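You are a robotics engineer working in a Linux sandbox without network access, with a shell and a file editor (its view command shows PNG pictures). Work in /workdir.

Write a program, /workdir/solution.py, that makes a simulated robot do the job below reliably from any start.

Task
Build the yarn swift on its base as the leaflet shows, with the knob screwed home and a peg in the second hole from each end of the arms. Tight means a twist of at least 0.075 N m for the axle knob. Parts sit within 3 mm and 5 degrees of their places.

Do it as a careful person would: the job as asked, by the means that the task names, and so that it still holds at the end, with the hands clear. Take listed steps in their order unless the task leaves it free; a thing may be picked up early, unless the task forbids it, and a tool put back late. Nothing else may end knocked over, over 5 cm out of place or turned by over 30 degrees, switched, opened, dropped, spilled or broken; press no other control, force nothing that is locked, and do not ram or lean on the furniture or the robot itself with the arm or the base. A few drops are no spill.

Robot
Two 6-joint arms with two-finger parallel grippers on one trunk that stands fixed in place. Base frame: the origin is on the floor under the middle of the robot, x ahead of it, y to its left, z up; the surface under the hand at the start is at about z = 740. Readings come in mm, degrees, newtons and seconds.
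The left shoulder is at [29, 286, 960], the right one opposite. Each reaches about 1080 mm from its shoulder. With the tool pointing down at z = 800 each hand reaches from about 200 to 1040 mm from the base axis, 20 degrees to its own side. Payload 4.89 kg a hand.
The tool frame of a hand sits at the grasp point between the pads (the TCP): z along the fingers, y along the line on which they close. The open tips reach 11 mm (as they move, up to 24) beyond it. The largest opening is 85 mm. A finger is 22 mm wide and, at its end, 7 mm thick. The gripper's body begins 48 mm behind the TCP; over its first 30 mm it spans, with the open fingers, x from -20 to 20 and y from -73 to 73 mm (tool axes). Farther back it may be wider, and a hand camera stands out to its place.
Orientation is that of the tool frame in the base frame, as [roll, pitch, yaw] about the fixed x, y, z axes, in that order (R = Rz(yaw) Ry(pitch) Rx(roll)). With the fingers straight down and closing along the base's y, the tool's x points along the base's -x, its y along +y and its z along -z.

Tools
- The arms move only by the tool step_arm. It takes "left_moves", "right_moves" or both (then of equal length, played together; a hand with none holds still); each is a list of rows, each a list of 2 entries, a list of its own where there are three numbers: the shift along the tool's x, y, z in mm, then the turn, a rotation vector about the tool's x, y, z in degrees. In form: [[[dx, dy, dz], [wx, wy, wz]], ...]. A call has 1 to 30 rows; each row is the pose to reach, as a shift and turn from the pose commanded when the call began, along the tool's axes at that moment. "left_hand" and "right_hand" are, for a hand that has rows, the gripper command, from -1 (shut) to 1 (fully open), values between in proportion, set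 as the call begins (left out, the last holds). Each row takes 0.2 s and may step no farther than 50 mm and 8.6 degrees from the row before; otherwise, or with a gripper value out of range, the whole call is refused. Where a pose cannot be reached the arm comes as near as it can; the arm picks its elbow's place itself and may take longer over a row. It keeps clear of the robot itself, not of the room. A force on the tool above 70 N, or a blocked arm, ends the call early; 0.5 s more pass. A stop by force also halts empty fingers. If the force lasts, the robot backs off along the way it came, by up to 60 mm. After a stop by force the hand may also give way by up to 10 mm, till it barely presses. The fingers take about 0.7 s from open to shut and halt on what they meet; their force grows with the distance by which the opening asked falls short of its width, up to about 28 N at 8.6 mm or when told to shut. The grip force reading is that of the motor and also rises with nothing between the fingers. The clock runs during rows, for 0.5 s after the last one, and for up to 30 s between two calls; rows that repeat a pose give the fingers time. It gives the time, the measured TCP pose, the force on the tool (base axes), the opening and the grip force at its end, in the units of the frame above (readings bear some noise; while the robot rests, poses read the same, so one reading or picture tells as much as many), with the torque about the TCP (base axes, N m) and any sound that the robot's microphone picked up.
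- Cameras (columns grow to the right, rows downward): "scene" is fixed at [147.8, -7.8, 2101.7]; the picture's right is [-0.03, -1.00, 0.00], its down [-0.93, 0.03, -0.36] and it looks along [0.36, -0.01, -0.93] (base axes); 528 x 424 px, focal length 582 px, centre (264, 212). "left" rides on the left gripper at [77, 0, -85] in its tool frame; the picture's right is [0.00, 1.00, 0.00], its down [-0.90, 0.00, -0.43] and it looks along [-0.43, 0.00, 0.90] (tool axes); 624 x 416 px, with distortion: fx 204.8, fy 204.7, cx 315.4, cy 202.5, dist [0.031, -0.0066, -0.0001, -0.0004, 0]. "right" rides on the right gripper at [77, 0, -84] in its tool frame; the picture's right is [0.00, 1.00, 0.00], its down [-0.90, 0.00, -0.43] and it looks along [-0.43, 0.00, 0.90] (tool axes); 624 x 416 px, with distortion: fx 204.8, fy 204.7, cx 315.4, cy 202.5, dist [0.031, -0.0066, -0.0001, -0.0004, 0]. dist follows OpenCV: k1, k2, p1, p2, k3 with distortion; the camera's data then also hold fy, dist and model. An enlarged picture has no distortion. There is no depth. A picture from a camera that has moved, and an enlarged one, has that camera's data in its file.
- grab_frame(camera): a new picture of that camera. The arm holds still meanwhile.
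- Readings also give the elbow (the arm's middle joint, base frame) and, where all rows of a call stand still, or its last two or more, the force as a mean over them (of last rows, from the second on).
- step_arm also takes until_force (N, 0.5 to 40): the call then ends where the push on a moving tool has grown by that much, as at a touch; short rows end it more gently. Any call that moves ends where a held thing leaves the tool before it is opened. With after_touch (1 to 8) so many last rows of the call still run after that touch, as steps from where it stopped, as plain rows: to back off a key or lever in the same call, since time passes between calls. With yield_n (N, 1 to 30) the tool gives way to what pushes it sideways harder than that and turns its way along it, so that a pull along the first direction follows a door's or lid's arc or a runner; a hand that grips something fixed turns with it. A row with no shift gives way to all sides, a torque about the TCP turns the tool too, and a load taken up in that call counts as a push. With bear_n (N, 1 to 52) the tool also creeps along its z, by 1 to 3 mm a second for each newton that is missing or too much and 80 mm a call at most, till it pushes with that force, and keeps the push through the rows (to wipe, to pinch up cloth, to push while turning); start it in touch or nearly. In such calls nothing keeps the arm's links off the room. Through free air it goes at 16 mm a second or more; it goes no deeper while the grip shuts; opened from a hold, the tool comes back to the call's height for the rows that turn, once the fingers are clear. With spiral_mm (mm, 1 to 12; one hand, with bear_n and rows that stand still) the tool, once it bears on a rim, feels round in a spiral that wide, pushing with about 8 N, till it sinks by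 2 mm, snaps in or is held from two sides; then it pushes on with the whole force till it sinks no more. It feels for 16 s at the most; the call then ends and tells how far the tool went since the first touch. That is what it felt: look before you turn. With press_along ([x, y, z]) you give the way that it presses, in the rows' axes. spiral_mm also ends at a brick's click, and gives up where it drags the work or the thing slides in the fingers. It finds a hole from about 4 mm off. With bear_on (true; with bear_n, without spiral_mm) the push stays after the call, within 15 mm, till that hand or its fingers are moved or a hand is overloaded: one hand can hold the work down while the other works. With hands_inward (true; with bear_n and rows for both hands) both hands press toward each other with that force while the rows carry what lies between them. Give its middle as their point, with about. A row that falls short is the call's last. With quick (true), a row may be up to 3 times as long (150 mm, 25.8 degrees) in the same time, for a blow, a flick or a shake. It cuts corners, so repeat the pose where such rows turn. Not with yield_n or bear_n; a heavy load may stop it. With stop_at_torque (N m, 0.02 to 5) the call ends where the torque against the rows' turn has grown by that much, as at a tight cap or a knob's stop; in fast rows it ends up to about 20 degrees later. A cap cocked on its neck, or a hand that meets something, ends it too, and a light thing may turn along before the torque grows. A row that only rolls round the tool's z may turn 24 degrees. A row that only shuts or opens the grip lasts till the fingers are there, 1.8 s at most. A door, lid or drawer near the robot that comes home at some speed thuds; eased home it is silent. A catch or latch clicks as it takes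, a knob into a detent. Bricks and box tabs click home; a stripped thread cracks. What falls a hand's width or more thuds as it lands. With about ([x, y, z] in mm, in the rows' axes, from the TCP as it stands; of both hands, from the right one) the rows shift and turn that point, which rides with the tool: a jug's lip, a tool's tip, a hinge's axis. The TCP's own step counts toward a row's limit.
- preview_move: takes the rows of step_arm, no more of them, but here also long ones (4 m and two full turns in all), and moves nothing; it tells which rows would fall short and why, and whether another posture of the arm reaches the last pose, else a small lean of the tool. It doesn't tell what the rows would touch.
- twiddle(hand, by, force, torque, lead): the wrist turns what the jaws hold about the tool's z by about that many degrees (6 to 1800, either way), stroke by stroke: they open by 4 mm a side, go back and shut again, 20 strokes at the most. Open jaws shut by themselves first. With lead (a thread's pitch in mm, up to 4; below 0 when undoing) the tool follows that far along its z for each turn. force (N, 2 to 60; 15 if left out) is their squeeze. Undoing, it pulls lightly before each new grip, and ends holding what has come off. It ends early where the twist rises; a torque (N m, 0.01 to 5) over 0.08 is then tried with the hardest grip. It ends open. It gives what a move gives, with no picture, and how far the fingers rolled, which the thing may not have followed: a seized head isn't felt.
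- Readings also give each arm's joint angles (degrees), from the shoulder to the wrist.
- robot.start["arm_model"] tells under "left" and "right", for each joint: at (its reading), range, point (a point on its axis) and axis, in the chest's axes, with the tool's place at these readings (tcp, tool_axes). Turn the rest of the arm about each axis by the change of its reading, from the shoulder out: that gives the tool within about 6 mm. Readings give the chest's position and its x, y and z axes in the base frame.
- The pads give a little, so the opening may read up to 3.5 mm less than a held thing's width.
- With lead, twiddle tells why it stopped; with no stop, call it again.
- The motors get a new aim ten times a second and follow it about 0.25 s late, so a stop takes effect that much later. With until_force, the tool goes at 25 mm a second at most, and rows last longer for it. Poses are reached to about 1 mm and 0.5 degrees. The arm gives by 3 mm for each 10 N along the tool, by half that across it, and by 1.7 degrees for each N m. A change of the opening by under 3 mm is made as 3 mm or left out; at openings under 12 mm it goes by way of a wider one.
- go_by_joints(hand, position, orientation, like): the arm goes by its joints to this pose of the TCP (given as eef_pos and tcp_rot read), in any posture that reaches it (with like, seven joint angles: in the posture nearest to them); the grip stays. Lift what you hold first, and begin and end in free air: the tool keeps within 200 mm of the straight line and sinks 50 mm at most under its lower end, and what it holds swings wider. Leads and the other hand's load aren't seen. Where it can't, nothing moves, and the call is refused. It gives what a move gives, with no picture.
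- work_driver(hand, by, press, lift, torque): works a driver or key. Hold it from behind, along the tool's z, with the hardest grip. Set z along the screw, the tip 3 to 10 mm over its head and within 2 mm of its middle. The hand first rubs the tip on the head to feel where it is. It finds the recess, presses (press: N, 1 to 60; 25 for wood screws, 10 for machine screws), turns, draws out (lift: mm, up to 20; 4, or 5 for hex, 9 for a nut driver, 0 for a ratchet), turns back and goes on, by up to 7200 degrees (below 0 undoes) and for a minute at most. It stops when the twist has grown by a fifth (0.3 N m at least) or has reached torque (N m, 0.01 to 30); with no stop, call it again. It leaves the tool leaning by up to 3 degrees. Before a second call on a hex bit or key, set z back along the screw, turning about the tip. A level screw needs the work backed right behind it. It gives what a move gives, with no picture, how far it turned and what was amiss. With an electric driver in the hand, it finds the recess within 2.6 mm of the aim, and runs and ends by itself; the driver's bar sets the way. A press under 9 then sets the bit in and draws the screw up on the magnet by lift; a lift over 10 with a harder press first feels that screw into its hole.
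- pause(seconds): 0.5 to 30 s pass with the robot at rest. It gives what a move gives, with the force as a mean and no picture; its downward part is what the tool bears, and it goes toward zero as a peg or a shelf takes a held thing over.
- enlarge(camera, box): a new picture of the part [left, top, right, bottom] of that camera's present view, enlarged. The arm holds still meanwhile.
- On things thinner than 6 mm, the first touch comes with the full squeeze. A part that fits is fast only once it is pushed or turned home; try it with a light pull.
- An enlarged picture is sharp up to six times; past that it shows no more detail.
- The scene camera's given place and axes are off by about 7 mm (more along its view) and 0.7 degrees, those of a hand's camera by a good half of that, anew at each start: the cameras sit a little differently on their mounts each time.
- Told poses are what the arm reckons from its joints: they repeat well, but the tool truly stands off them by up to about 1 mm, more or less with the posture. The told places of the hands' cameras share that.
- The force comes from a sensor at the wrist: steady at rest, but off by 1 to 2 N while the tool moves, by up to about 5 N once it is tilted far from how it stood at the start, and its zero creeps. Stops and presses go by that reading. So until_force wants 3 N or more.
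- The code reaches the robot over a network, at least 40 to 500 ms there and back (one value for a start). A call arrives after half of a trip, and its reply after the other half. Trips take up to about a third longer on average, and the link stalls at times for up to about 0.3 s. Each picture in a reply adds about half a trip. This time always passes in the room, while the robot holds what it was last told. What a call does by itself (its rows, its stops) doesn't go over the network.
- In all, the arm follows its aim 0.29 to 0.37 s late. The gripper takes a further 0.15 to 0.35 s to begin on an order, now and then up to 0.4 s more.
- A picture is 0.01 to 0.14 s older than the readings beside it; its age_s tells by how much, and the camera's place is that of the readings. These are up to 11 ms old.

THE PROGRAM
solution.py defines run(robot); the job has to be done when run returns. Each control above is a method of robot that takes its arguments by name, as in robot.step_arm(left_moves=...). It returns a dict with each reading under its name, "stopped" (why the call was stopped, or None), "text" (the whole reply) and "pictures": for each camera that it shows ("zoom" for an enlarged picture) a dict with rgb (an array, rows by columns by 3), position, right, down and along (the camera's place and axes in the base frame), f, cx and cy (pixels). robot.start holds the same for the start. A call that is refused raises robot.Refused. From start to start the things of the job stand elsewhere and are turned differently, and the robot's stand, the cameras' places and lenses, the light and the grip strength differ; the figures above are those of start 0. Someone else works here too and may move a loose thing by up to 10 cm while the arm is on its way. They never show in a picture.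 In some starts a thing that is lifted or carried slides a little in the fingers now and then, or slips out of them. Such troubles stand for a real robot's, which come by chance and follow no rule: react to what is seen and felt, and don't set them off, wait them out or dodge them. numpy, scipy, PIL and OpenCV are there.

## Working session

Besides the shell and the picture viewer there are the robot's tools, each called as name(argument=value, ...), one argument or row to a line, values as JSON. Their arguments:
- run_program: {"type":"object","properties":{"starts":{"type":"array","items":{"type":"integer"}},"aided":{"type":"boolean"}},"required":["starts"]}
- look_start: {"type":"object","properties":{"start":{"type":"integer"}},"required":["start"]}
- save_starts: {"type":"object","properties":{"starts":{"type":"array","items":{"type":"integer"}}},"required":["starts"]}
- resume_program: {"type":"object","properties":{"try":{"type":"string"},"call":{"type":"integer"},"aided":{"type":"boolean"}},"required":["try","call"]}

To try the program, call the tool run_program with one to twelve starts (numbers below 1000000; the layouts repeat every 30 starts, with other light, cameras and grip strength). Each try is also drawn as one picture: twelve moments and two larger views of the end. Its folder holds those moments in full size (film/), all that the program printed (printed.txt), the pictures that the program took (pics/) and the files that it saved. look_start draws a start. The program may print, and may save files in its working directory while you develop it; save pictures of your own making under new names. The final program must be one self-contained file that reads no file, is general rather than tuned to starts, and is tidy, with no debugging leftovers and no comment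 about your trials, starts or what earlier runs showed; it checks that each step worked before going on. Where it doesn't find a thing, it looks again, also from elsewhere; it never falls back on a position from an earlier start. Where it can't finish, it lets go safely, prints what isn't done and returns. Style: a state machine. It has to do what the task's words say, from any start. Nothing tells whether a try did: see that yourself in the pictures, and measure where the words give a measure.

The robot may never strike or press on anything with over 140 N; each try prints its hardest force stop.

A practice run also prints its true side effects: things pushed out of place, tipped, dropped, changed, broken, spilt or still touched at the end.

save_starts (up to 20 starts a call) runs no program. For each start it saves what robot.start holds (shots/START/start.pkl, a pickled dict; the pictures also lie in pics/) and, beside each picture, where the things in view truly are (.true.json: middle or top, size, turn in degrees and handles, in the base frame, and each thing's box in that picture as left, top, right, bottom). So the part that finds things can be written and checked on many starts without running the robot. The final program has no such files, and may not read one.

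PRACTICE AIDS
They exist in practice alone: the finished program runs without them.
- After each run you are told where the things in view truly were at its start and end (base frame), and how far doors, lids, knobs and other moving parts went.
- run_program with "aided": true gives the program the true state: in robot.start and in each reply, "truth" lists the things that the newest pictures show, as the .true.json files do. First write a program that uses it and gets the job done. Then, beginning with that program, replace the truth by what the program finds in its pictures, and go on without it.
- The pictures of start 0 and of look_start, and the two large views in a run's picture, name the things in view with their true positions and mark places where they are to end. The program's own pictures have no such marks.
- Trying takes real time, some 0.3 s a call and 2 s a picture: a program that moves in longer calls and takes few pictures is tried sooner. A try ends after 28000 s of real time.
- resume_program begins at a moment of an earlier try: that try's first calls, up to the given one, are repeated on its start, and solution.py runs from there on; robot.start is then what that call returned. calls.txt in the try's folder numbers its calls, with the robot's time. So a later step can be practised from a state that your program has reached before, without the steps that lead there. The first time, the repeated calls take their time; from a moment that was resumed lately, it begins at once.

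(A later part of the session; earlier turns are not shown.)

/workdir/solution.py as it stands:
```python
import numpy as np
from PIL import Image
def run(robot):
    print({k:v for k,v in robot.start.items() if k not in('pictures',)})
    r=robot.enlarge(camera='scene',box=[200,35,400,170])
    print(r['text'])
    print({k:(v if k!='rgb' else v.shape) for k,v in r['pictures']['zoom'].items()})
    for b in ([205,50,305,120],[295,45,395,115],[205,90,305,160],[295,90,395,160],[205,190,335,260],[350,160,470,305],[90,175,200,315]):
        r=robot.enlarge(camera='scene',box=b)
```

View /tmp/a.png

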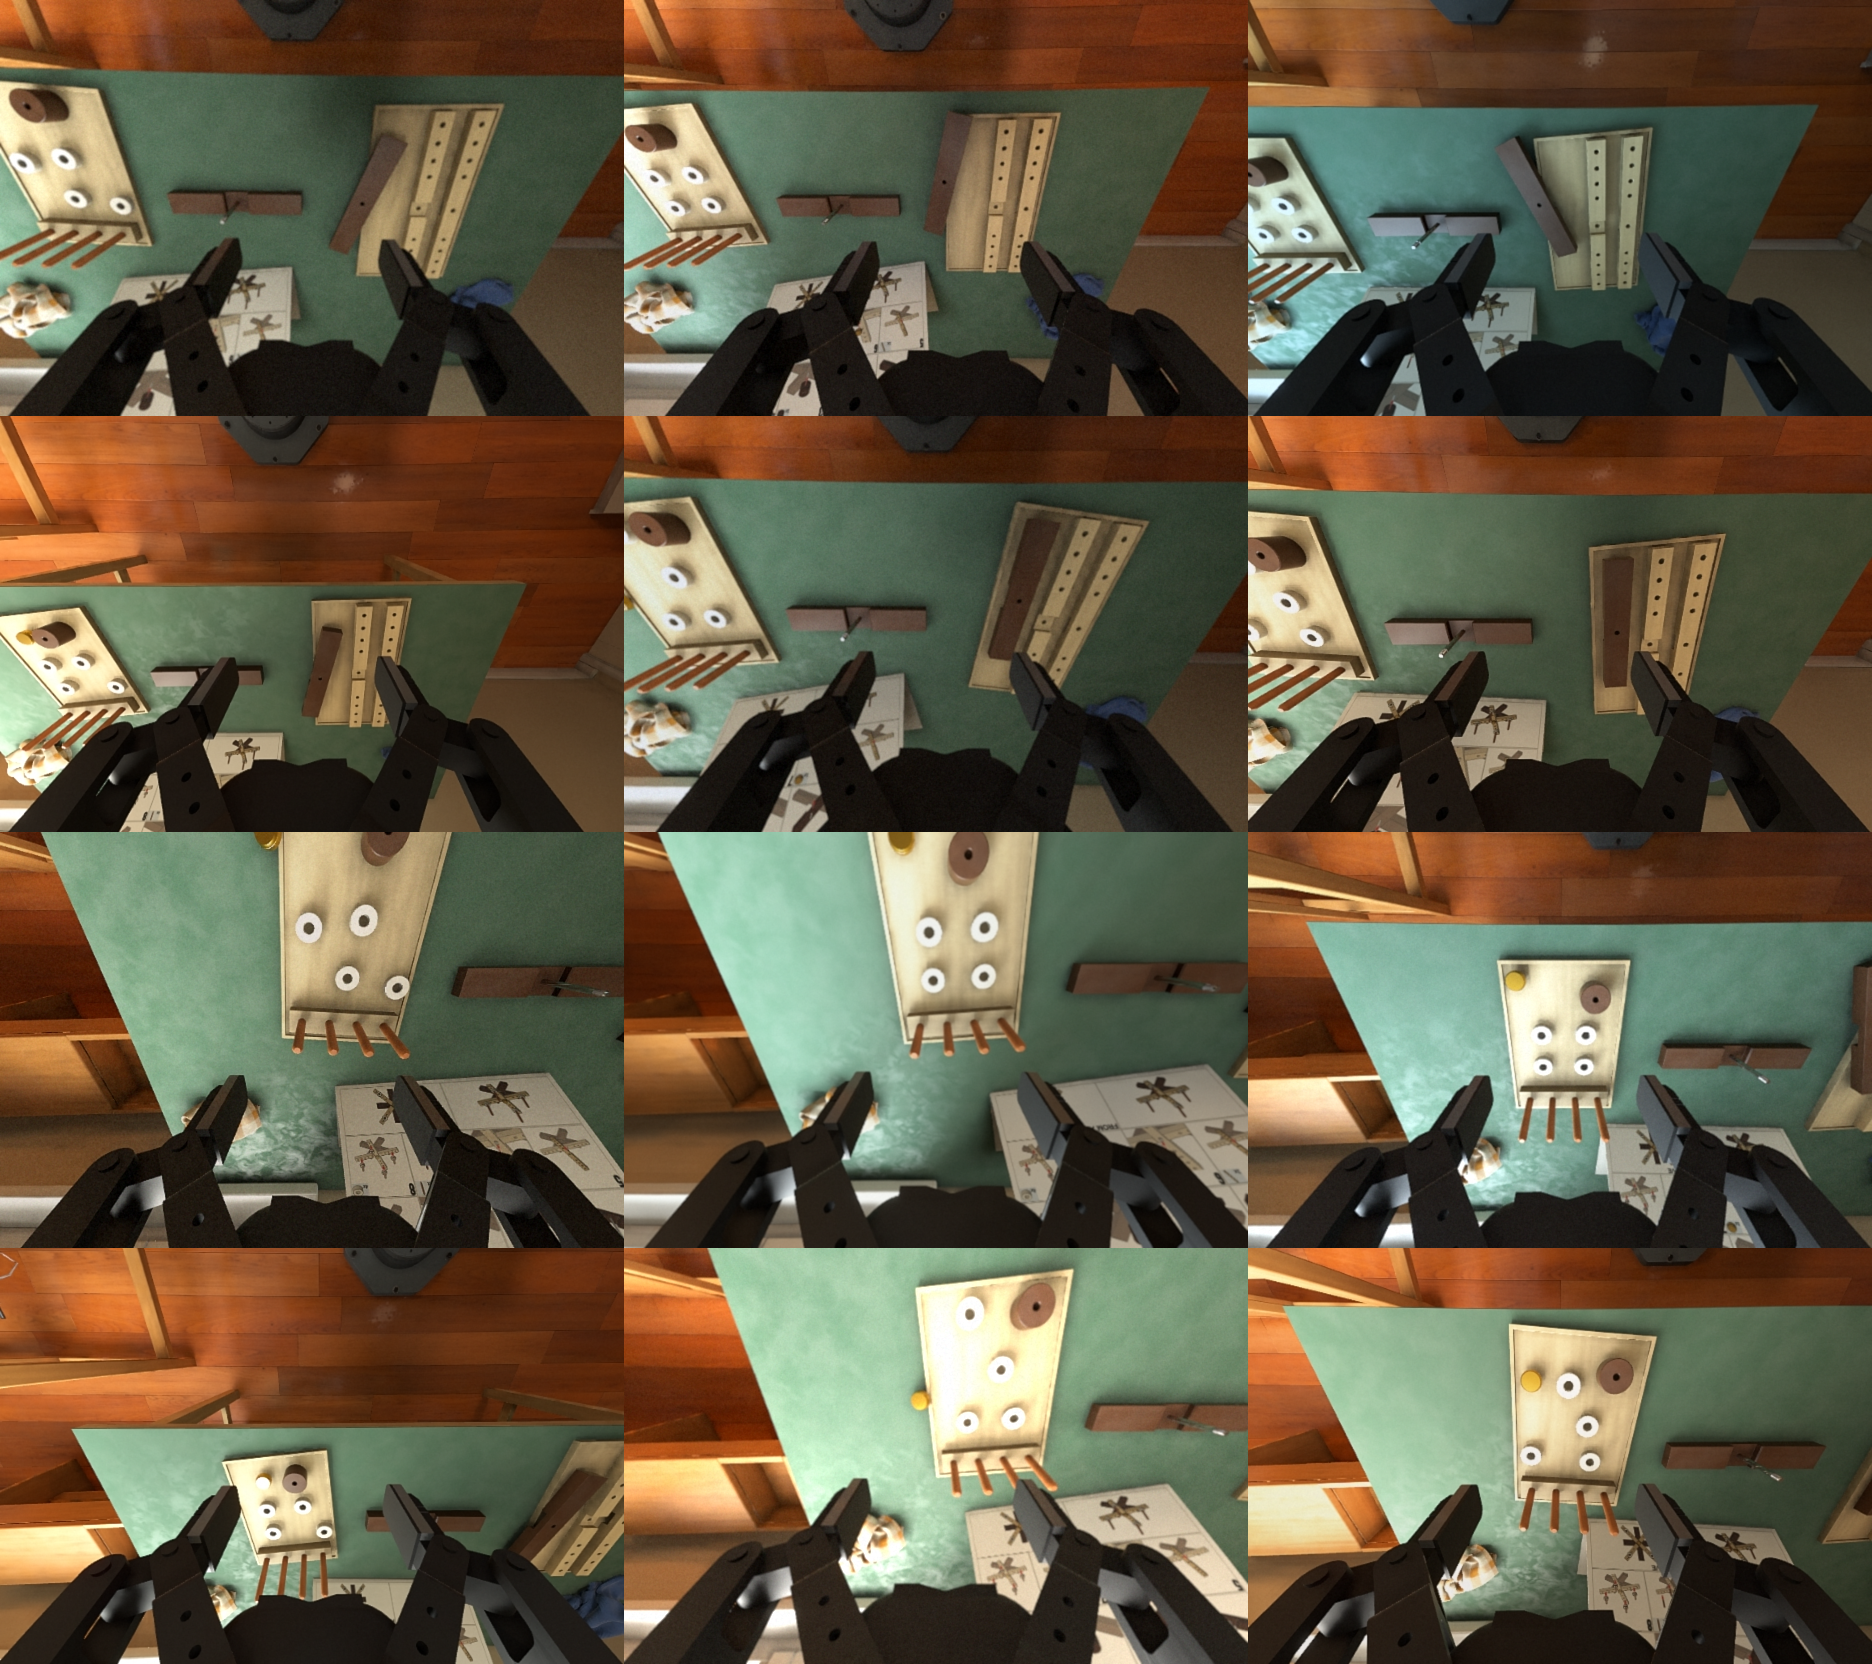

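```bash
mkdir -p /workdir/dev; cd /workdir; cat > dev/lib0.py <<'E'
import numpy as np, pickle, time
from scipy.spatial.transform import Rotation as Rot
np.set_printoptions(precision=2,suppress=True,linewidth=200)
def down(yaw,pitch=0.0):
    return Rot.from_euler('z',yaw,degrees=True).as_matrix()@np.diag([-1.,1,-1])@Rot.from_euler('y',pitch,degrees=True).as_matrix()
class Bot:
    def __init__(s,robot):
        s.r=robot; s.last=dict(robot.start); s.shots=[]
    def upd(s,r):
        s.last.update(r); return r
    def pose(s,h):
        return np.array(s.last[h+'_eef_pos'],float),Rot.from_euler('xyz',s.last[h+'_tcp_rot'],degrees=True).as_matrix()
    def rows(s,h,p,R,step=40,turn=8):
        p0,R0=s.pose(h)
        d=R0.T@(np.array(p)-p0); w=np.degrees(Rot.from_matrix(R0.T@R).as_rotvec()) if R is not None else np.zeros(3)
        n=int(max(1,np.ceil(np.linalg.norm(d)/step),np.ceil(np.linalg.norm(w)/turn)))
        return d,w,n
    def go(s,h,p,R=None,step=40,turn=8,grip=None,**kw):
        while True:
            d,w,n=s.rows(h,p,R,step,turn)
            a={h+'_moves':[[list(d*i/n),list(w*i/n)] for i in range(1,min(n,30)+1)]}
            if grip is not None:a[h+'_hand']=grip
            r=s.upd(s.r.step_arm(**a,**kw))
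            if n<=30 or r['stopped']: break
        q,Q=s.pose(h)
        print('go',h,np.array(p),'err',q-p,None if R is None else np.degrees(Rot.from_matrix(Q@R.T).as_rotvec()),'F',r[h+'_ft_force'],'T',r[h+'_wrist_torque'],'op',r[h+'_opening'],r['stopped'],list(r['pictures']),'t',r['clock'])
        return r
    def still(s,h,n=1,grip=None,**kw):
        a={h+'_moves':[[[0,0,0],[0,0,0]]]*n}
        if grip is not None:a[h+'_hand']=grip
        r=s.upd(s.r.step_arm(**a,**kw))
        print('still',h,r[h+'_eef_pos'],r[h+'_tcp_rot'],'F',r[h+'_ft_force'],'T',r[h+'_wrist_torque'],'op',r[h+'_opening'],r[h+'_finger_force'],r['stopped'],'t',r['clock'])
        return r
    def shot(s,h,box=None,tag=''):
        r=s.upd(s.r.grab_frame(camera=h) if box is None else s.r.enlarge(camera=h,box=[int(b) for b in box]))
        pic=dict(r['pictures'][h if box is None else 'zoom'])
        if h!='scene': pic['pose']=s.pose(h)
        pic['hand']=h;pic['tag']=tag;pic['truth']=r.get('truth');pic['box']=box
        s.shots.append(pic); return pic
    def proj(s,h,P):
        p,R=s.pose(h); q=R.T@(np.array(P)-p)-[77,0,-84.5]
        a=np.radians(25.5); c=np.array([q[1],q@[-np.cos(a),0,-np.sin(a)],q@[-np.sin(a),0,np.cos(a)]])
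        return 204.8*c[:2]/c[2]+[315.4,202.5],c[2]
    def zoom(s,h,P,k,tag=''):
        (u,v),z=s.proj(h,P); w,hh=312/k,208/k
        u=np.clip(u,w,624-w);v=np.clip(v,hh,416-hh)
        return s.shot(h,[u-w,v-hh,u+w,v+hh],tag)
    def save(s): pickle.dump(s.shots,open('shots.pkl','wb'))
def thing(T,name,i=0): return [t for t in T if t['name']==name][i]
E
cat > dev/e1.py <<'E'
def run(robot):
    b=Bot(robot);T=robot.start['truth']
    t0=time.time()
    base=np.array(thing(T,'swift base')['centre'])
    r=b.go('left',[600,280,900],down(0)); print(r['text']); print(r.keys())
    b.shot('left')
    b.zoom('left',[647,288,768],6); b.zoom('left',[612,218,772],6);b.zoom('left',[500,305,768],3)
    b.go('left',[652,-50,900],down(0))
    b.go('left',[652,-50,900],down(0))
    b.shot('left')
    b.zoom('left',[652,-50,800],3);b.zoom('left',[652,-50,828],6)
    b.go('left',[652,-50,900],down(-90))
    b.zoom('left',[652,-50,800],3)
    b.go('left',[640,-50,860],down(0,-30))
    b.zoom('left',[652,-50,828],6)
    b.go('left',[600,250,1000],down(0))
    b.go('right',[560,-370,880],down(0))
    b.shot('right')
    b.zoom('right',[502,-303,783],4);b.zoom('right',[522,-423,768],6);b.zoom('right',[604,-315,762],6);b.zoom('right',[734,-346,830],3)
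    for g in (0.5,0,-0.5,-1,1):
        b.still('right',1,g)
    b.save()
E
cat dev/lib0.py dev/e1.py > solution.py
```

```text
(no output)
```

run_program(
  starts=[0],
  aided=true,
)

```text
start 0: the program ran to its end; ended at 33 s after 26 calls; force stops 0; side effects: none; picture: runs/003_start0/film.png
truly, at the start (base frame, mm): cross foot middle [612.0, 218.0, 760.0], turned 5.0 degrees; swift hub middle [502.0, -303.0, 765.0], turned -44.0 degrees; swift arm middle [647.0, 288.0, 758.0], turned 5.0 degrees; swift arm middle [641.0, 351.0, 758.0], turned 5.0 degrees; skein peg middle [732.0, -300.0, 807.0], turned -88.0 degrees; yarn rest middle [604.0, -315.0, 755.0], turned 96.0 degrees; skein peg middle [734.0, -346.0, 807.0], turned -88.0 degrees; yarn rest middle [594.0, -415.0, 755.0], turned -88.0 degrees; skein peg middle [736.0, -392.0, 807.0], turned -88.0 degrees; yarn rest middle [659.0, -332.0, 755.0], turned -88.0 degrees; skein peg middle [738.0, -438.0, 807.0], turned -88.0 degrees; yarn rest middle [662.0, -412.0, 755.0], turned -88.0 degrees; axle knob middle [522.0, -423.0, 758.0], turned -88.0 degrees; fittings board middle [620.0, -374.0, 754.0], turned -88.0 degrees; arm board middle [647.0, 283.0, 746.0], turned -85.0 degrees; swift base middle [652.0, -50.0, 786.0], turned -90.0 degrees
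truly, at the end (base frame, mm): cross foot middle [612.0, 218.0, 760.0], turned 5.0 degrees; swift hub middle [502.0, -303.0, 765.0], turned -44.0 degrees; swift arm middle [647.0, 288.0, 758.0], turned 5.0 degrees; swift arm middle [641.0, 351.0, 758.0], turned 5.0 degrees; skein peg middle [732.0, -300.0, 807.0], turned -88.0 degrees; yarn rest middle [604.0, -315.0, 755.0], turned 96.0 degrees; skein peg middle [734.0, -346.0, 807.0], turned -88.0 degrees; yarn rest middle [594.0, -415.0, 755.0], turned -88.0 degrees; skein peg middle [736.0, -392.0, 807.0], turned -88.0 degrees; yarn rest middle [659.0, -332.0, 755.0], turned -88.0 degrees; skein peg middle [738.0, -438.0, 807.0], turned -88.0 degrees; yarn rest middle [662.0, -412.0, 755.0], turned -88.0 degrees; axle knob middle [522.0, -423.0, 758.0], turned -88.0 degrees; fittings board middle [620.0, -374.0, 754.0], turned -88.0 degrees; arm board middle [647.0, 283.0, 746.0], turned -85.0 degrees; swift base middle [652.0, -50.0, 786.0], turned -90.0 degrees

left_tcp_rot: [-179.8, 0.0, -180.0]
left_ft_force: [0.0, -0.7, 0.0]
left_wrist_torque: [0.1, -0.02, 0.0]
left_opening: 85.2
left_finger_force: 0.2
left_joint angles: [0.6, 16.5, 0.0, 108.6, 125.1, 89.8, 0.7]
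left_elbow: [180.8, 412.0, 1367.9]
right_eef_pos: [550.0, -381.6, 1038.8]
right_tcp_rot: [-179.8, 0.0, -179.9]
right_ft_force: [0.3, -0.1, -0.4]
right_wrist_torque: [0.02, 0.03, 0.0]
right_opening: 85.2
right_finger_force: 0.2
right_joint angles: [-11.3, -0.7, 0.0, 106.1, 105.5, 90.1, -11.3]
right_elbow: [56.1, -412.2, 1385.0]
left joints allow a turn about the tool's z of: [170.0, -170.0]
chest position: [-0.0, 0.0, 959.9]
chest axes: [[1.0, 0.0001, 0.0], [-0.0001, 1.0, 0.0], [0.0, 0.0, 1.0]]
dict_keys(['stopped', 'text', 'clock', 'left_eef_pos', 'left_tcp_rot', 'left_ft_force', 'left_wrist_torque', 'left_opening', 'left_finger_force', 'left_joint angles', 'left_elbow', 'right_eef_pos', 'right_tcp_rot', 'right_ft_force', 'right_wrist_torque', 'right_opening', 'right_finger_force', 'right_joint angles', 'right_elbow', "left joints allow a turn about the tool's z of", 'chest position', 'chest axes', 'truth', 'pictures'])
go left [652 -50 900] err [ 0.  -0.2 -1.4] [ 0.2  0.1 -0. ] F [-0.2, 0.2, -0.1] T [-0.03, 0.0, 0.0] op 85.2 None [] t 6.6
go left [652 -50 900] err [-0.2  0.2  0.6] [ 0. -0. -0.] F [-0.1, 0.3, 0.0] T [-0.04, 0.0, 0.0] op 85.2 None [] t 7.8
go left [652 -50 900] err [ 0.   0.3 -0.3] [-0.1  0.2  0.1] F [-0.3, -0.1, -0.3] T [0.01, -0.04, 0.0] op 85.2 None [] t 12.7
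go left [640 -50 860] err [0.5 0.3 0.4] [ 0.26 -0.3   0.05] F [2.0, 1.0, 2.0] T [-0.1, 0.39, -0.09] op 85.2 None [] t 16.5
go left [ 600  250 1000] err [ 0.4  0.6 -1.9] [-0.4 -0.1 -0.3] F [-0.7, 0.4, -0.1] T [-0.05, -0.11, 0.0] op 85.2 None [] t 19.8
go right [ 560 -370  880] err [ 0.3  0.2 -0.1] [-0.2 -0.   0.1] F [0.1, -0.1, 0.0] T [0.01, 0.0, 0.02] op 85.2 None [] t 21.6
still right [560.1, -369.9, 879.9] [-179.8, 0.0, -179.9] F [0.0, -0.3, 0.0] T [0.04, -0.01, 0.02] op 63.9 0.0 None t 25.7
still right [560.2, -369.9, 879.9] [-179.8, 0.0, -179.9] F [-0.2, -0.3, 0.0] T [0.05, -0.03, 0.02] op 41.9 0.1 None t 27.2
still right [560.2, -369.9, 879.9] [-179.8, 0.0, -179.9] F [-0.2, -0.2, -0.1] T [0.03, -0.03, 0.02] op 21.1 0.1 None t 28.8
still right [560.2, -369.9, 879.9] [-179.8, 0.0, -179.9] F [-0.2, -0.2, 0.0] T [0.03, -0.03, 0.02] op 0.0 21.2 None t 30.4
still right [560.2, -369.9, 879.9] [-179.8, 0.0, -179.9] F [-0.3, -0.3, 0.1] T [0.03, -0.05, 0.02] op 85.2 0.0 None t 32.6
```

```bash
cd /workdir; cat > dev/mont.py <<'E'
import sys,pickle,glob
from PIL import Image,ImageDraw
def mont(ims,cols=3,out='/tmp/a.png',labels=None,scale=1.0):
    w=int(max(i.width for i in ims)*scale);h=int(max(i.height for i in ims)*scale)
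    rows=(len(ims)+cols-1)//cols
    M=Image.new('RGB',(w*cols,h*rows))
    for k,i in enumerate(ims):
        i=i.resize((int(i.width*scale),int(i.height*scale)),Image.LANCZOS) if scale!=1 else i.copy()
        if labels: ImageDraw.Draw(i).text((4,4),str(labels[k]),fill=(255,255,0))
        M.paste(i,((k%cols)*w,(k//cols)*h))
    M.save(out)
if __name__=='__main__':
    S=pickle.load(open(sys.argv[1]+'/shots.pkl','rb'))
    idx=eval(sys.argv[2]) if len(sys.argv)>2 else range(len(S))
    mont([Image.fromarray(S[i]['rgb']) for i in idx],int(sys.argv[3]) if len(sys.argv)>3 else 3,labels=['%d %s'%(i,S[i].get('tag','')) for i in idx],scale=float(sys.argv[4]) if len(sys.argv)>4 else 1)
E
R=$(ls -d runs/* | tail -1); ls $R; cat $R/printed.txt; python3 dev/mont.py $R
```

```text
calls.txt
film
film.png
pics
printed.txt
shots.pkl
solution.py
go left [600 280 900] err [ 0.  -0.7  0.2] [-0.2 -0.   0. ] F [0.0, -0.7, 0.0] T [0.1, -0.02, 0.0] op 85.2 None [] t 1.8
clock: 1.8
left_eef_pos: [600.0, 279.3, 900.2]
left_tcp_rot: [-179.8, 0.0, -180.0]
left_ft_force: [0.0, -0.7, 0.0]
left_wrist_torque: [0.1, -0.02, 0.0]
left_opening: 85.2
left_finger_force: 0.2
left_joint angles: [0.6, 16.5, 0.0, 108.6, 125.1, 89.8, 0.7]
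left_elbow: [180.8, 412.0, 1367.9]
right_eef_pos: [550.0, -381.6, 1038.8]
right_tcp_rot: [-179.8, 0.0, -179.9]
right_ft_force: [0.3, -0.1, -0.4]
right_wrist_torque: [0.02, 0.03, 0.0]
right_opening: 85.2
right_finger_force: 0.2
right_joint angles: [-11.3, -0.7, 0.0, 106.1, 105.5, 90.1, -11.3]
right_elbow: [56.1, -412.2, 1385.0]
left joints allow a turn about the tool's z of: [170.0, -170.0]
chest position: [-0.0, 0.0, 959.9]
chest axes: [[1.0, 0.0001, 0.0], [-0.0001, 1.0, 0.0], [0.0, 0.0, 1.0]]
dict_keys(['stopped', 'text', 'clock', 'left_eef_pos', 'left_tcp_rot', 'left_ft_force', 'left_wrist_torque', 'left_opening', 'left_finger_force', 'left_joint angles', 'left_elbow', 'right_eef_pos', 'right_tcp_rot', 'right_ft_force', 'right_wrist_torque', 'right_opening', 'right_finger_force', 'right_joint angles', 'right_elbow', "left joints allow a turn about the tool's z of", 'chest position', 'chest axes', 'truth', 'pictures'])
go left [652 -50 900] err [ 0.  -0.2 -1.4] [ 0.2  0.1 -0. ] F [-0.2, 0.2, -0.1] T [-0.03, 0.0, 0.0] op 85.2 None [] t 6.6
go left [652 -50 900] err [-0.2  0.2  0.6] [ 0. -0. -0.] F [-0.1, 0.3, 0.0] T [-0.04, 0.0, 0.0] op 85.2 None [] t 7.8
go left [652 -50 900] err [ 0.   0.3 -0.3] [-0.1  0.2  0.1] F [-0.3, -0.1, -0.3] T [0.01, -0.04, 0.0] op 85.2 None [] t 12.7
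go left [640 -50 860] err [0.5 0.3 0.4] [ 0.26 -0.3   0.05] F [2.0, 1.0, 2.0] T [-0.1, 0.39, -0.09] op 85.2 None [] t 16.5
go left [ 600  250 1000] err [ 0.4  0.6 -1.9] [-0.4 -0.1 -0.3] F [-0.7, 0.4, -0.1] T [-0.05, -0.11, 0.0] op 85.2 None [] t 19.8
go right [ 560 -370  880] err [ 0.3  0.2 -0.1] [-0.2 -0.   0.1] F [0.1, -0.1, 0.0] T [0.01, 0.0, 0.02] op 85.2 None [] t 21.6
still right [560.1, -369.9, 879.9] [-179.8, 0.0, -179.9] F [0.0, -0.3, 0.0] T [0.04, -0.01, 0.02] op 63.9 0.0 None t 25.7
still right [560.2, -369.9, 879.9] [-179.8, 0.0, -179.9] F [-0.2, -0.3, 0.0] T [0.05, -0.03, 0.02] op 41.9 0.1 None t 27.2
still right [560.2, -369.9, 879.9] [-179.8, 0.0, -179.9] F [-0.2, -0.2, -0.1] T [0.03, -0.03, 0.02] op 21.1 0.1 None t 28.8
still right [560.2, -369.9, 879.9] [-179.8, 0.0, -179.9] F [-0.2, -0.2, 0.0] T [0.03, -0.03, 0.02] op 0.0 21.2 None t 30.4
still right [560.2, -369.9, 879.9] [-179.8, 0.0, -179.9] F [-0.3, -0.3, 0.1] T [0.03, -0.05, 0.02] op 85.2 0.0 None t 32.6
```

View /tmp/a.png

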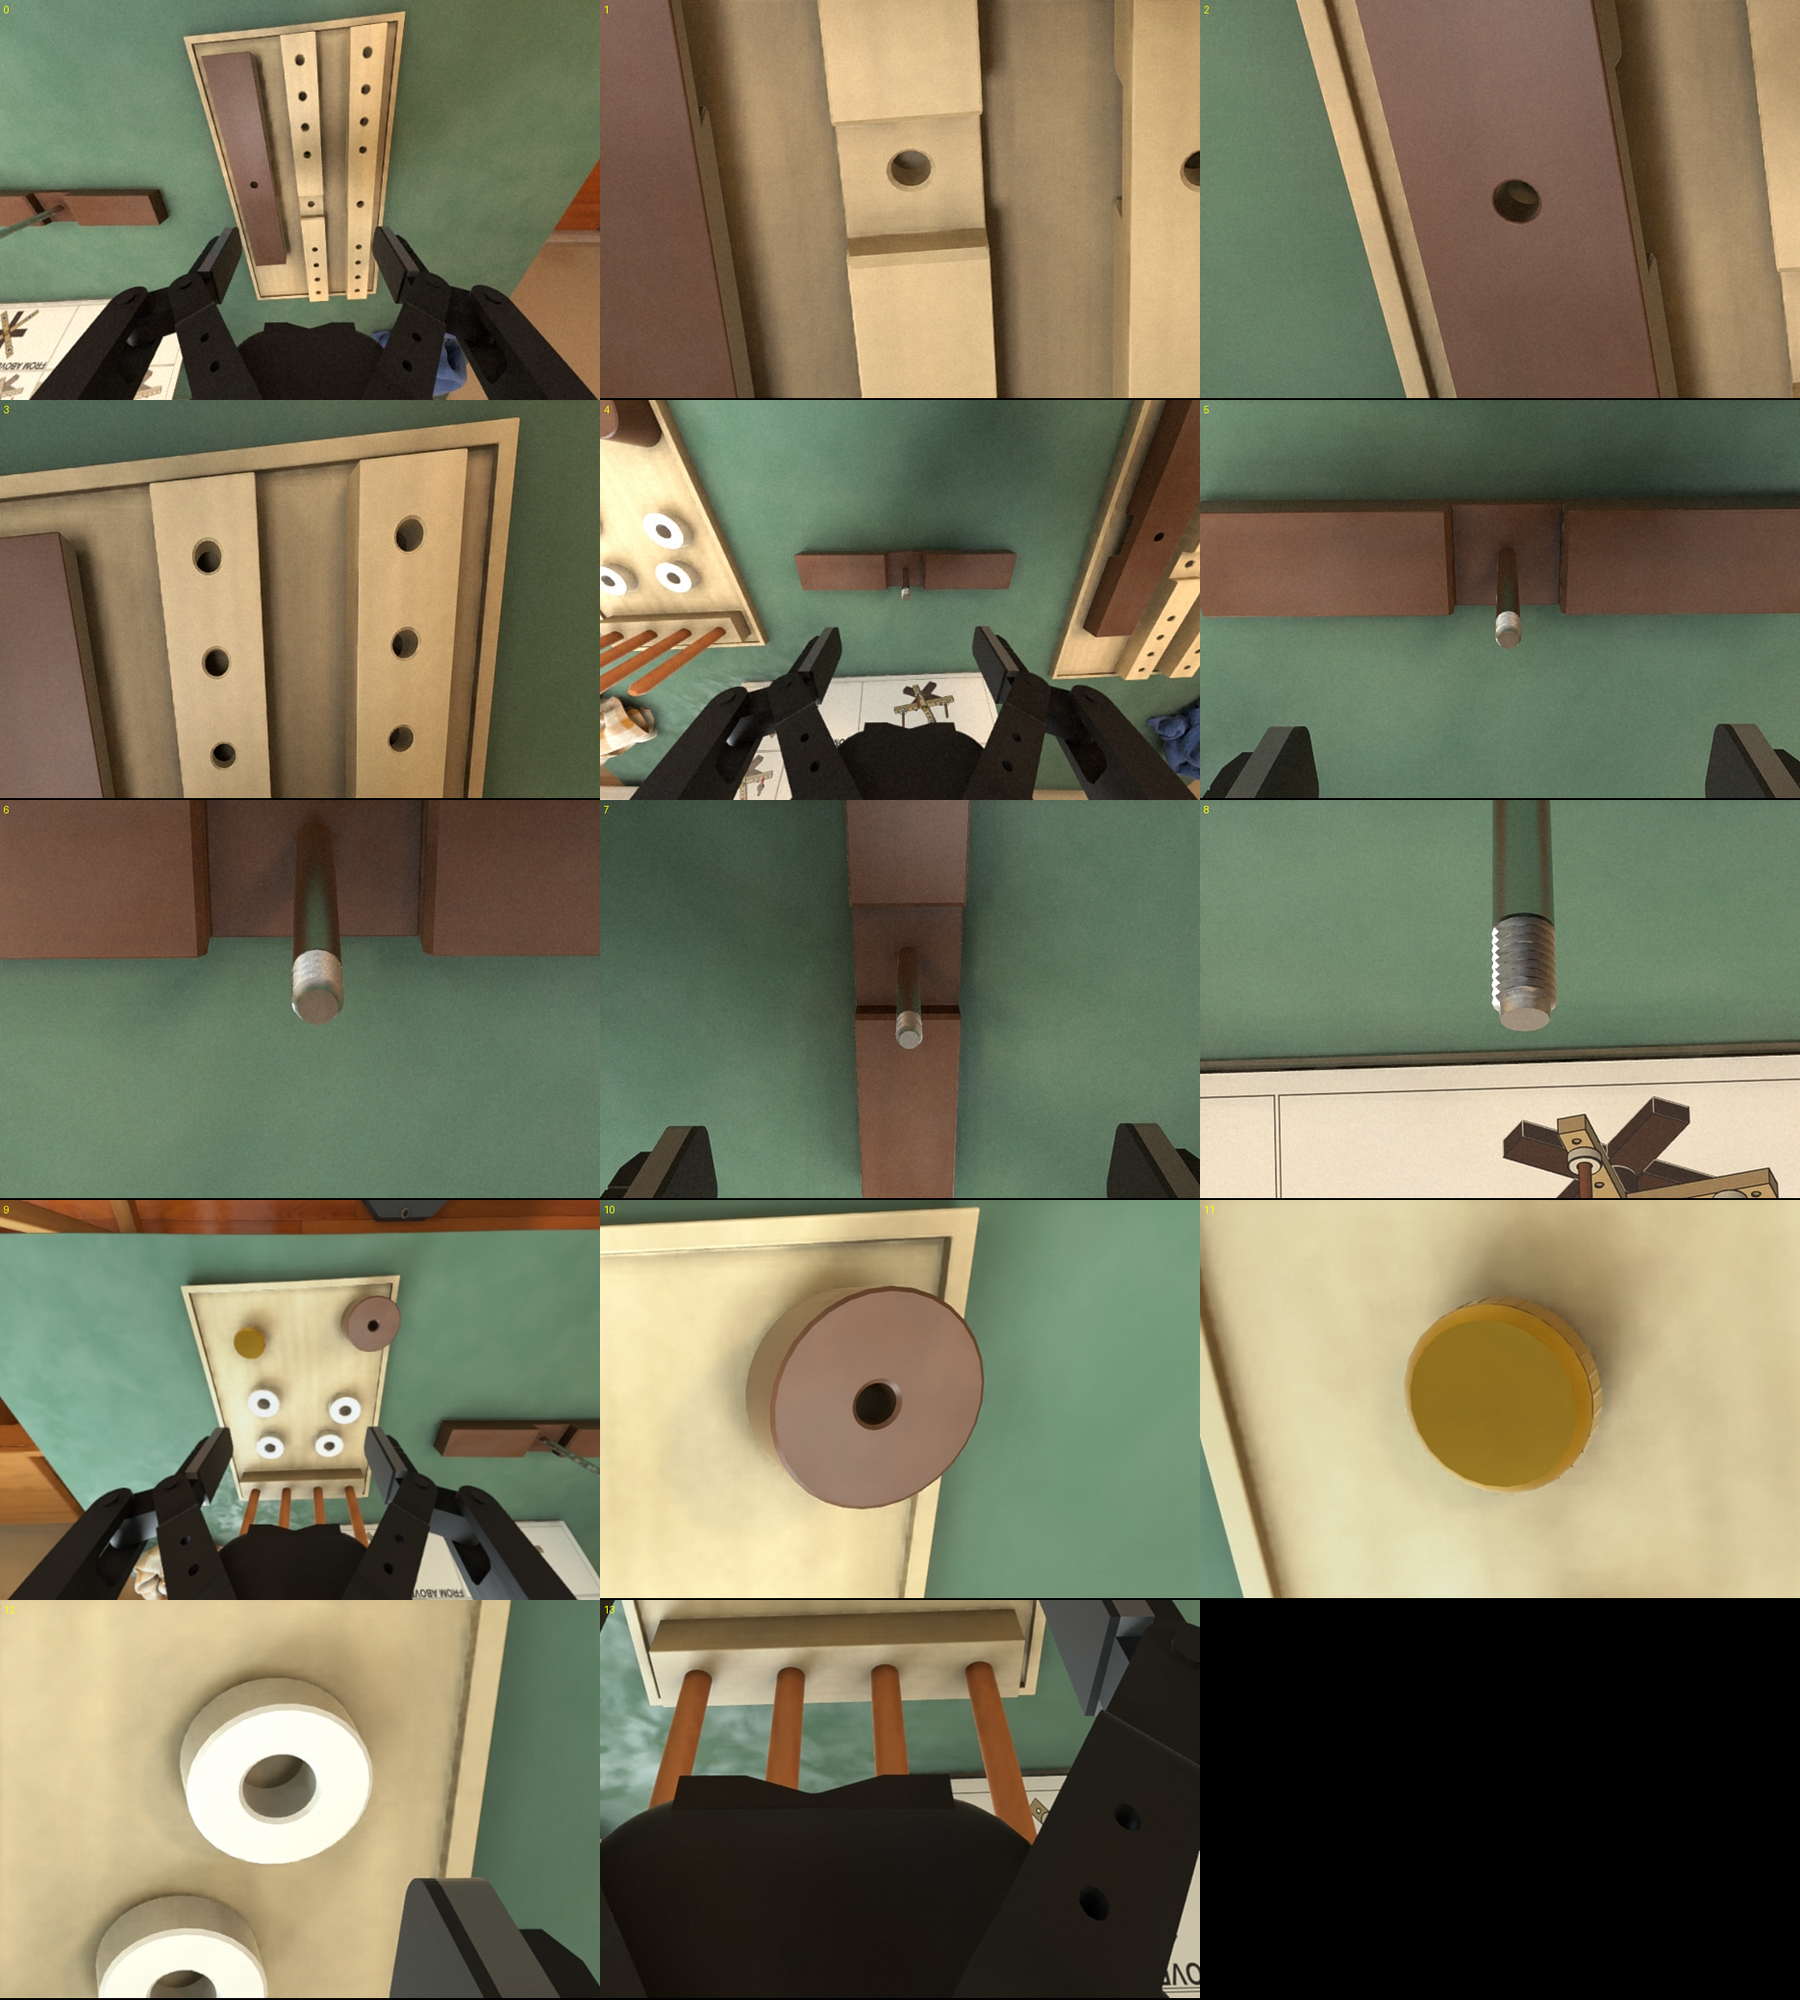

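```bash
cd /workdir; cat > dev/e2.py <<'E'
def G(w): return w/42.5-1
def run(robot):
    b=Bot(robot);T=robot.start['truth']
    for w in (85,60,45,32,14,0):
        b.go('left',[540,20,775],down(0),grip=G(w))
        b.go('left',[540,20,745],None,step=1.5,until_force=4)
        b.still('left',3)
    b.go('left',[540,20,800],down(0))
    b.go('left',[600,50,800],down(0))
    b.go('left',[600,50,775],down(0))
    b.go('left',[625,50,775],None,step=1.5,until_force=10)
    print(thing(b.r.grab_frame(camera='scene')['truth'],'swift base'))
    b.go('left',[590,50,775],down(0))
    b.go('left',[590,50,900],down(0),grip=1)
    # side camera
    b.go('left',[560,-20,930],down(-90,-45))
    b.go('right',[522,-423,860],down(0),grip=G(50))
    b.go('right',[522,-423,780],down(0))
    b.still('right',1,-1)
    b.go('right',[522,-423,940],down(0))
    b.go('right',[560,-180,1000],down(90))
    b.shot('left');b.zoom('left',[560,-180,980],6);b.zoom('left',[560,-180,1050],2)
    b.shot('right');b.zoom('right',[560,-180,980],4)
    b.go('right',[560,-180,1040],down(90))
    b.zoom('left',[560,-180,1020],6)
    b.go('right',[522,-423,940],down(0))
    b.go('right',[522,-423,780.5],down(0))
    b.still('right',1,G(50))
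    b.go('right',[522,-423,940],down(0))
    b.go('right',[732,-300,920],down(90),grip=G(35))
    b.go('right',[732,-300,850],down(90))
    b.still('right',1,-1)
    b.go('right',[732,-300,855],None,step=1)
    b.go('right',[732,-300,960],None)
    b.go('right',[560,-180,1080],down(90))
    b.zoom('left',[560,-180,990],6);b.zoom('left',[560,-180,1040],3)
    b.shot('right');b.zoom('right',[560,-180,1020],3)
    b.go('right',[732,-300,960],down(90))
    b.zoom('right',[732,-300,768],6)
    b.go('right',[732,-300,845],down(90),step=4,until_force=5)
    b.still('right',1,G(35))
    b.go('right',[732,-300,960],down(90))
    b.save()
E
cat dev/lib0.py dev/e2.py > solution.py; cat > dev/last.sh <<'E'
ls -d /workdir/runs/* | sort -V | tail -${1:-1}
E
chmod +x dev/last.sh
```

```text
(no output)
```

run_program(
  starts=[0],
  aided=true,
)

```text
start 0: the program ran to its end; ended at 107 s after 57 calls; force stops 0; side effects: none; picture: runs/004_start0/film.png
truly, at the start (base frame, mm): cross foot middle [612.0, 218.0, 760.0], turned 5.0 degrees; swift hub middle [502.0, -303.0, 765.0], turned -44.0 degrees; swift arm middle [647.0, 288.0, 758.0], turned 5.0 degrees; swift arm middle [641.0, 351.0, 758.0], turned 5.0 degrees; skein peg middle [732.0, -300.0, 807.0], turned -88.0 degrees; yarn rest middle [604.0, -315.0, 755.0], turned 96.0 degrees; skein peg middle [734.0, -346.0, 807.0], turned -88.0 degrees; yarn rest middle [594.0, -415.0, 755.0], turned -88.0 degrees; skein peg middle [736.0, -392.0, 807.0], turned -88.0 degrees; yarn rest middle [659.0, -332.0, 755.0], turned -88.0 degrees; skein peg middle [738.0, -438.0, 807.0], turned -88.0 degrees; yarn rest middle [662.0, -412.0, 755.0], turned -88.0 degrees; axle knob middle [522.0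, -423.0, 758.0], turned -88.0 degrees; fittings board middle [620.0, -374.0, 754.0], turned -88.0 degrees; arm board middle [647.0, 283.0, 746.0], turned -85.0 degrees; swift base middle [652.0, -50.0, 786.0], turned -90.0 degrees
truly, at the end (base frame, mm): cross foot middle [612.0, 218.0, 760.0], turned 5.0 degrees; swift hub middle [502.0, -303.0, 765.0], turned -44.0 degrees; swift arm middle [647.0, 288.0, 758.0], turned 5.0 degrees; swift arm middle [641.0, 351.0, 758.0], turned 5.0 degrees; skein peg middle [732.0, -300.0, 807.0], turned -88.0 degrees; yarn rest middle [604.0, -315.0, 755.0], turned 96.0 degrees; skein peg middle [734.0, -346.0, 807.0], turned -88.0 degrees; yarn rest middle [594.0, -415.0, 755.0], turned -88.0 degrees; skein peg middle [736.0, -392.0, 807.0], turned -88.0 degrees; yarn rest middle [659.0, -332.0, 755.0], turned -88.0 degrees; skein peg middle [738.0, -438.0, 807.0], turned -88.0 degrees; yarn rest middle [662.0, -412.0, 755.0], turned -88.0 degrees; axle knob middle [522.0, -422.0, 758.0], turned -88.0 degrees; swift base middle [656.0, -50.0, 786.0], turned -92.0 degrees; fittings board middle [620.0, -374.0, 754.0], turned -88.0 degrees; swift leaflet middle [943.0, -118.0, 873.0], turned -87.0 degrees
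 0.2  0.4] [-0.1  0.1  0.1] F [-0.3, -0.4, -0.2] T [0.06, -0.04, 0.03] op 50.5 None [] t 60.0
still right [521.7, -422.7, 780.4] [179.7, 0.0, -179.9] F [-0.2, -0.2, 0.5] T [0.08, 0.01, 0.02] op 31.9 27.5 None t 62.2
go right [ 522 -423  940] err [ 0.3  0.  -0.1] [-0.4  0.1 -0.4] F [-0.5, 0.3, -0.9] T [-0.03, -0.08, 0.0] op 31.9 None [] t 64.0
go right [ 560 -180 1000] err [-0.6  0.   1.2] [0.1 0.  0. ] F [0.1, -0.7, -1.0] T [0.1, 0.0, 0.0] op 31.9 None [] t 67.3
go right [ 560 -180 1040] err [-0.8 -0.2 -0.4] [ 0.1 -0.  -0.1] F [-0.2, 0.0, -0.8] T [0.01, -0.01, 0.0] op 31.9 None [] t 71.0
go right [ 522 -423  940] err [ 2.2 -0.6 -0.3] [-0.2 -0.1  0.3] F [-0.1, 0.2, -0.6] T [-0.02, 0.0, 0.01] op 31.9 None [] t 74.9
go right [ 522.  -423.   780.5] err [-0.2  1.7  0.3] [-0.1 -0.2 -0.1] F [-0.2, -0.3, -0.4] T [0.03, -0.04, 0.02] op 31.9 None [] t 76.6
still right [521.7, -421.6, 780.5] [179.6, 0.2, 179.9] F [0.0, -0.4, 0.2] T [0.04, 0.0, 0.02] op 49.9 0.0 None t 78.2
go right [ 522 -423  940] err [0.1 0.1 0.5] [-0.1 -0.2 -0.1] F [-0.5, -0.3, -0.3] T [0.04, -0.06, 0.0] op 49.9 None [] t 80.0
go right [ 732 -300  920] err [ 0.4  1.5 -1.9] [-0.1  0.4  0.4] F [0.1, -0.4, 0.1] T [0.07, 0.0, 0.01] op 35.3 None [] t 83.5
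go right [ 732 -300  850] err [-0.1 -0.8  0.2] [-0.1  0.1 -0.2] F [0.4, 0.0, 0.6] T [0.01, 0.05, 0.03] op 35.3 None [] t 84.8
still right [731.7, -300.8, 850.4] [-180.0, -0.1, -90.2] F [0.4, 0.0, 0.7] T [0.01, 0.04, 0.02] op 13.9 27.8 None t 86.4
go right [ 732 -300  855] err [-0.1 -0.3 -0.3] None F [0.0, -0.5, -0.6] T [-0.02, 0.0, -0.01] op 13.9 None [] t 88.4
go right [ 732 -300  960] err [-0.6 -0.1  0.5] None F [0.1, -0.1, -0.4] T [0.01, 0.01, 0.0] op 13.9 None [] t 89.9
go right [ 560 -180 1080] err [0.3 0.2 0.1] [-0.1  0.  -0.2] F [0.3, -0.3, -0.6] T [0.04, 0.06, 0.01] op 13.9 None [] t 92.3
go right [ 732 -300  960] err [ 0.8  0.9 -1.3] [ 0.5 -0.2  0.4] F [-0.2, 0.0, 0.2] T [-0.01, -0.02, 0.01] op 13.9 None [] t 96.6
go right [ 732 -300  845] err [-0.1 -0.2  5. ] [-0.  -0.1 -0.2] F [0.5, -0.3, 1.1] T [0.05, 0.03, 0.01] op 13.9 stopped in row 29 (right hand): the force on the tool changed by as much as was asked; the commanded pose now lies on the row's line, as far along as the tool got [] t 103.9
still right [731.9, -300.2, 850.0] [-179.9, 0.0, -90.2] F [0.3, -0.3, 0.3] T [0.04, 0.06, 0.02] op 35.6 0.1 None t 105.5
go right [ 732 -300  960] err [ 0.   0.5 -0.3] [-0.5  0.2 -0.2] F [-0.2, -0.2, -0.7] T [0.03, -0.03, 0.01] op 35.6 None [] t 107.0
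```

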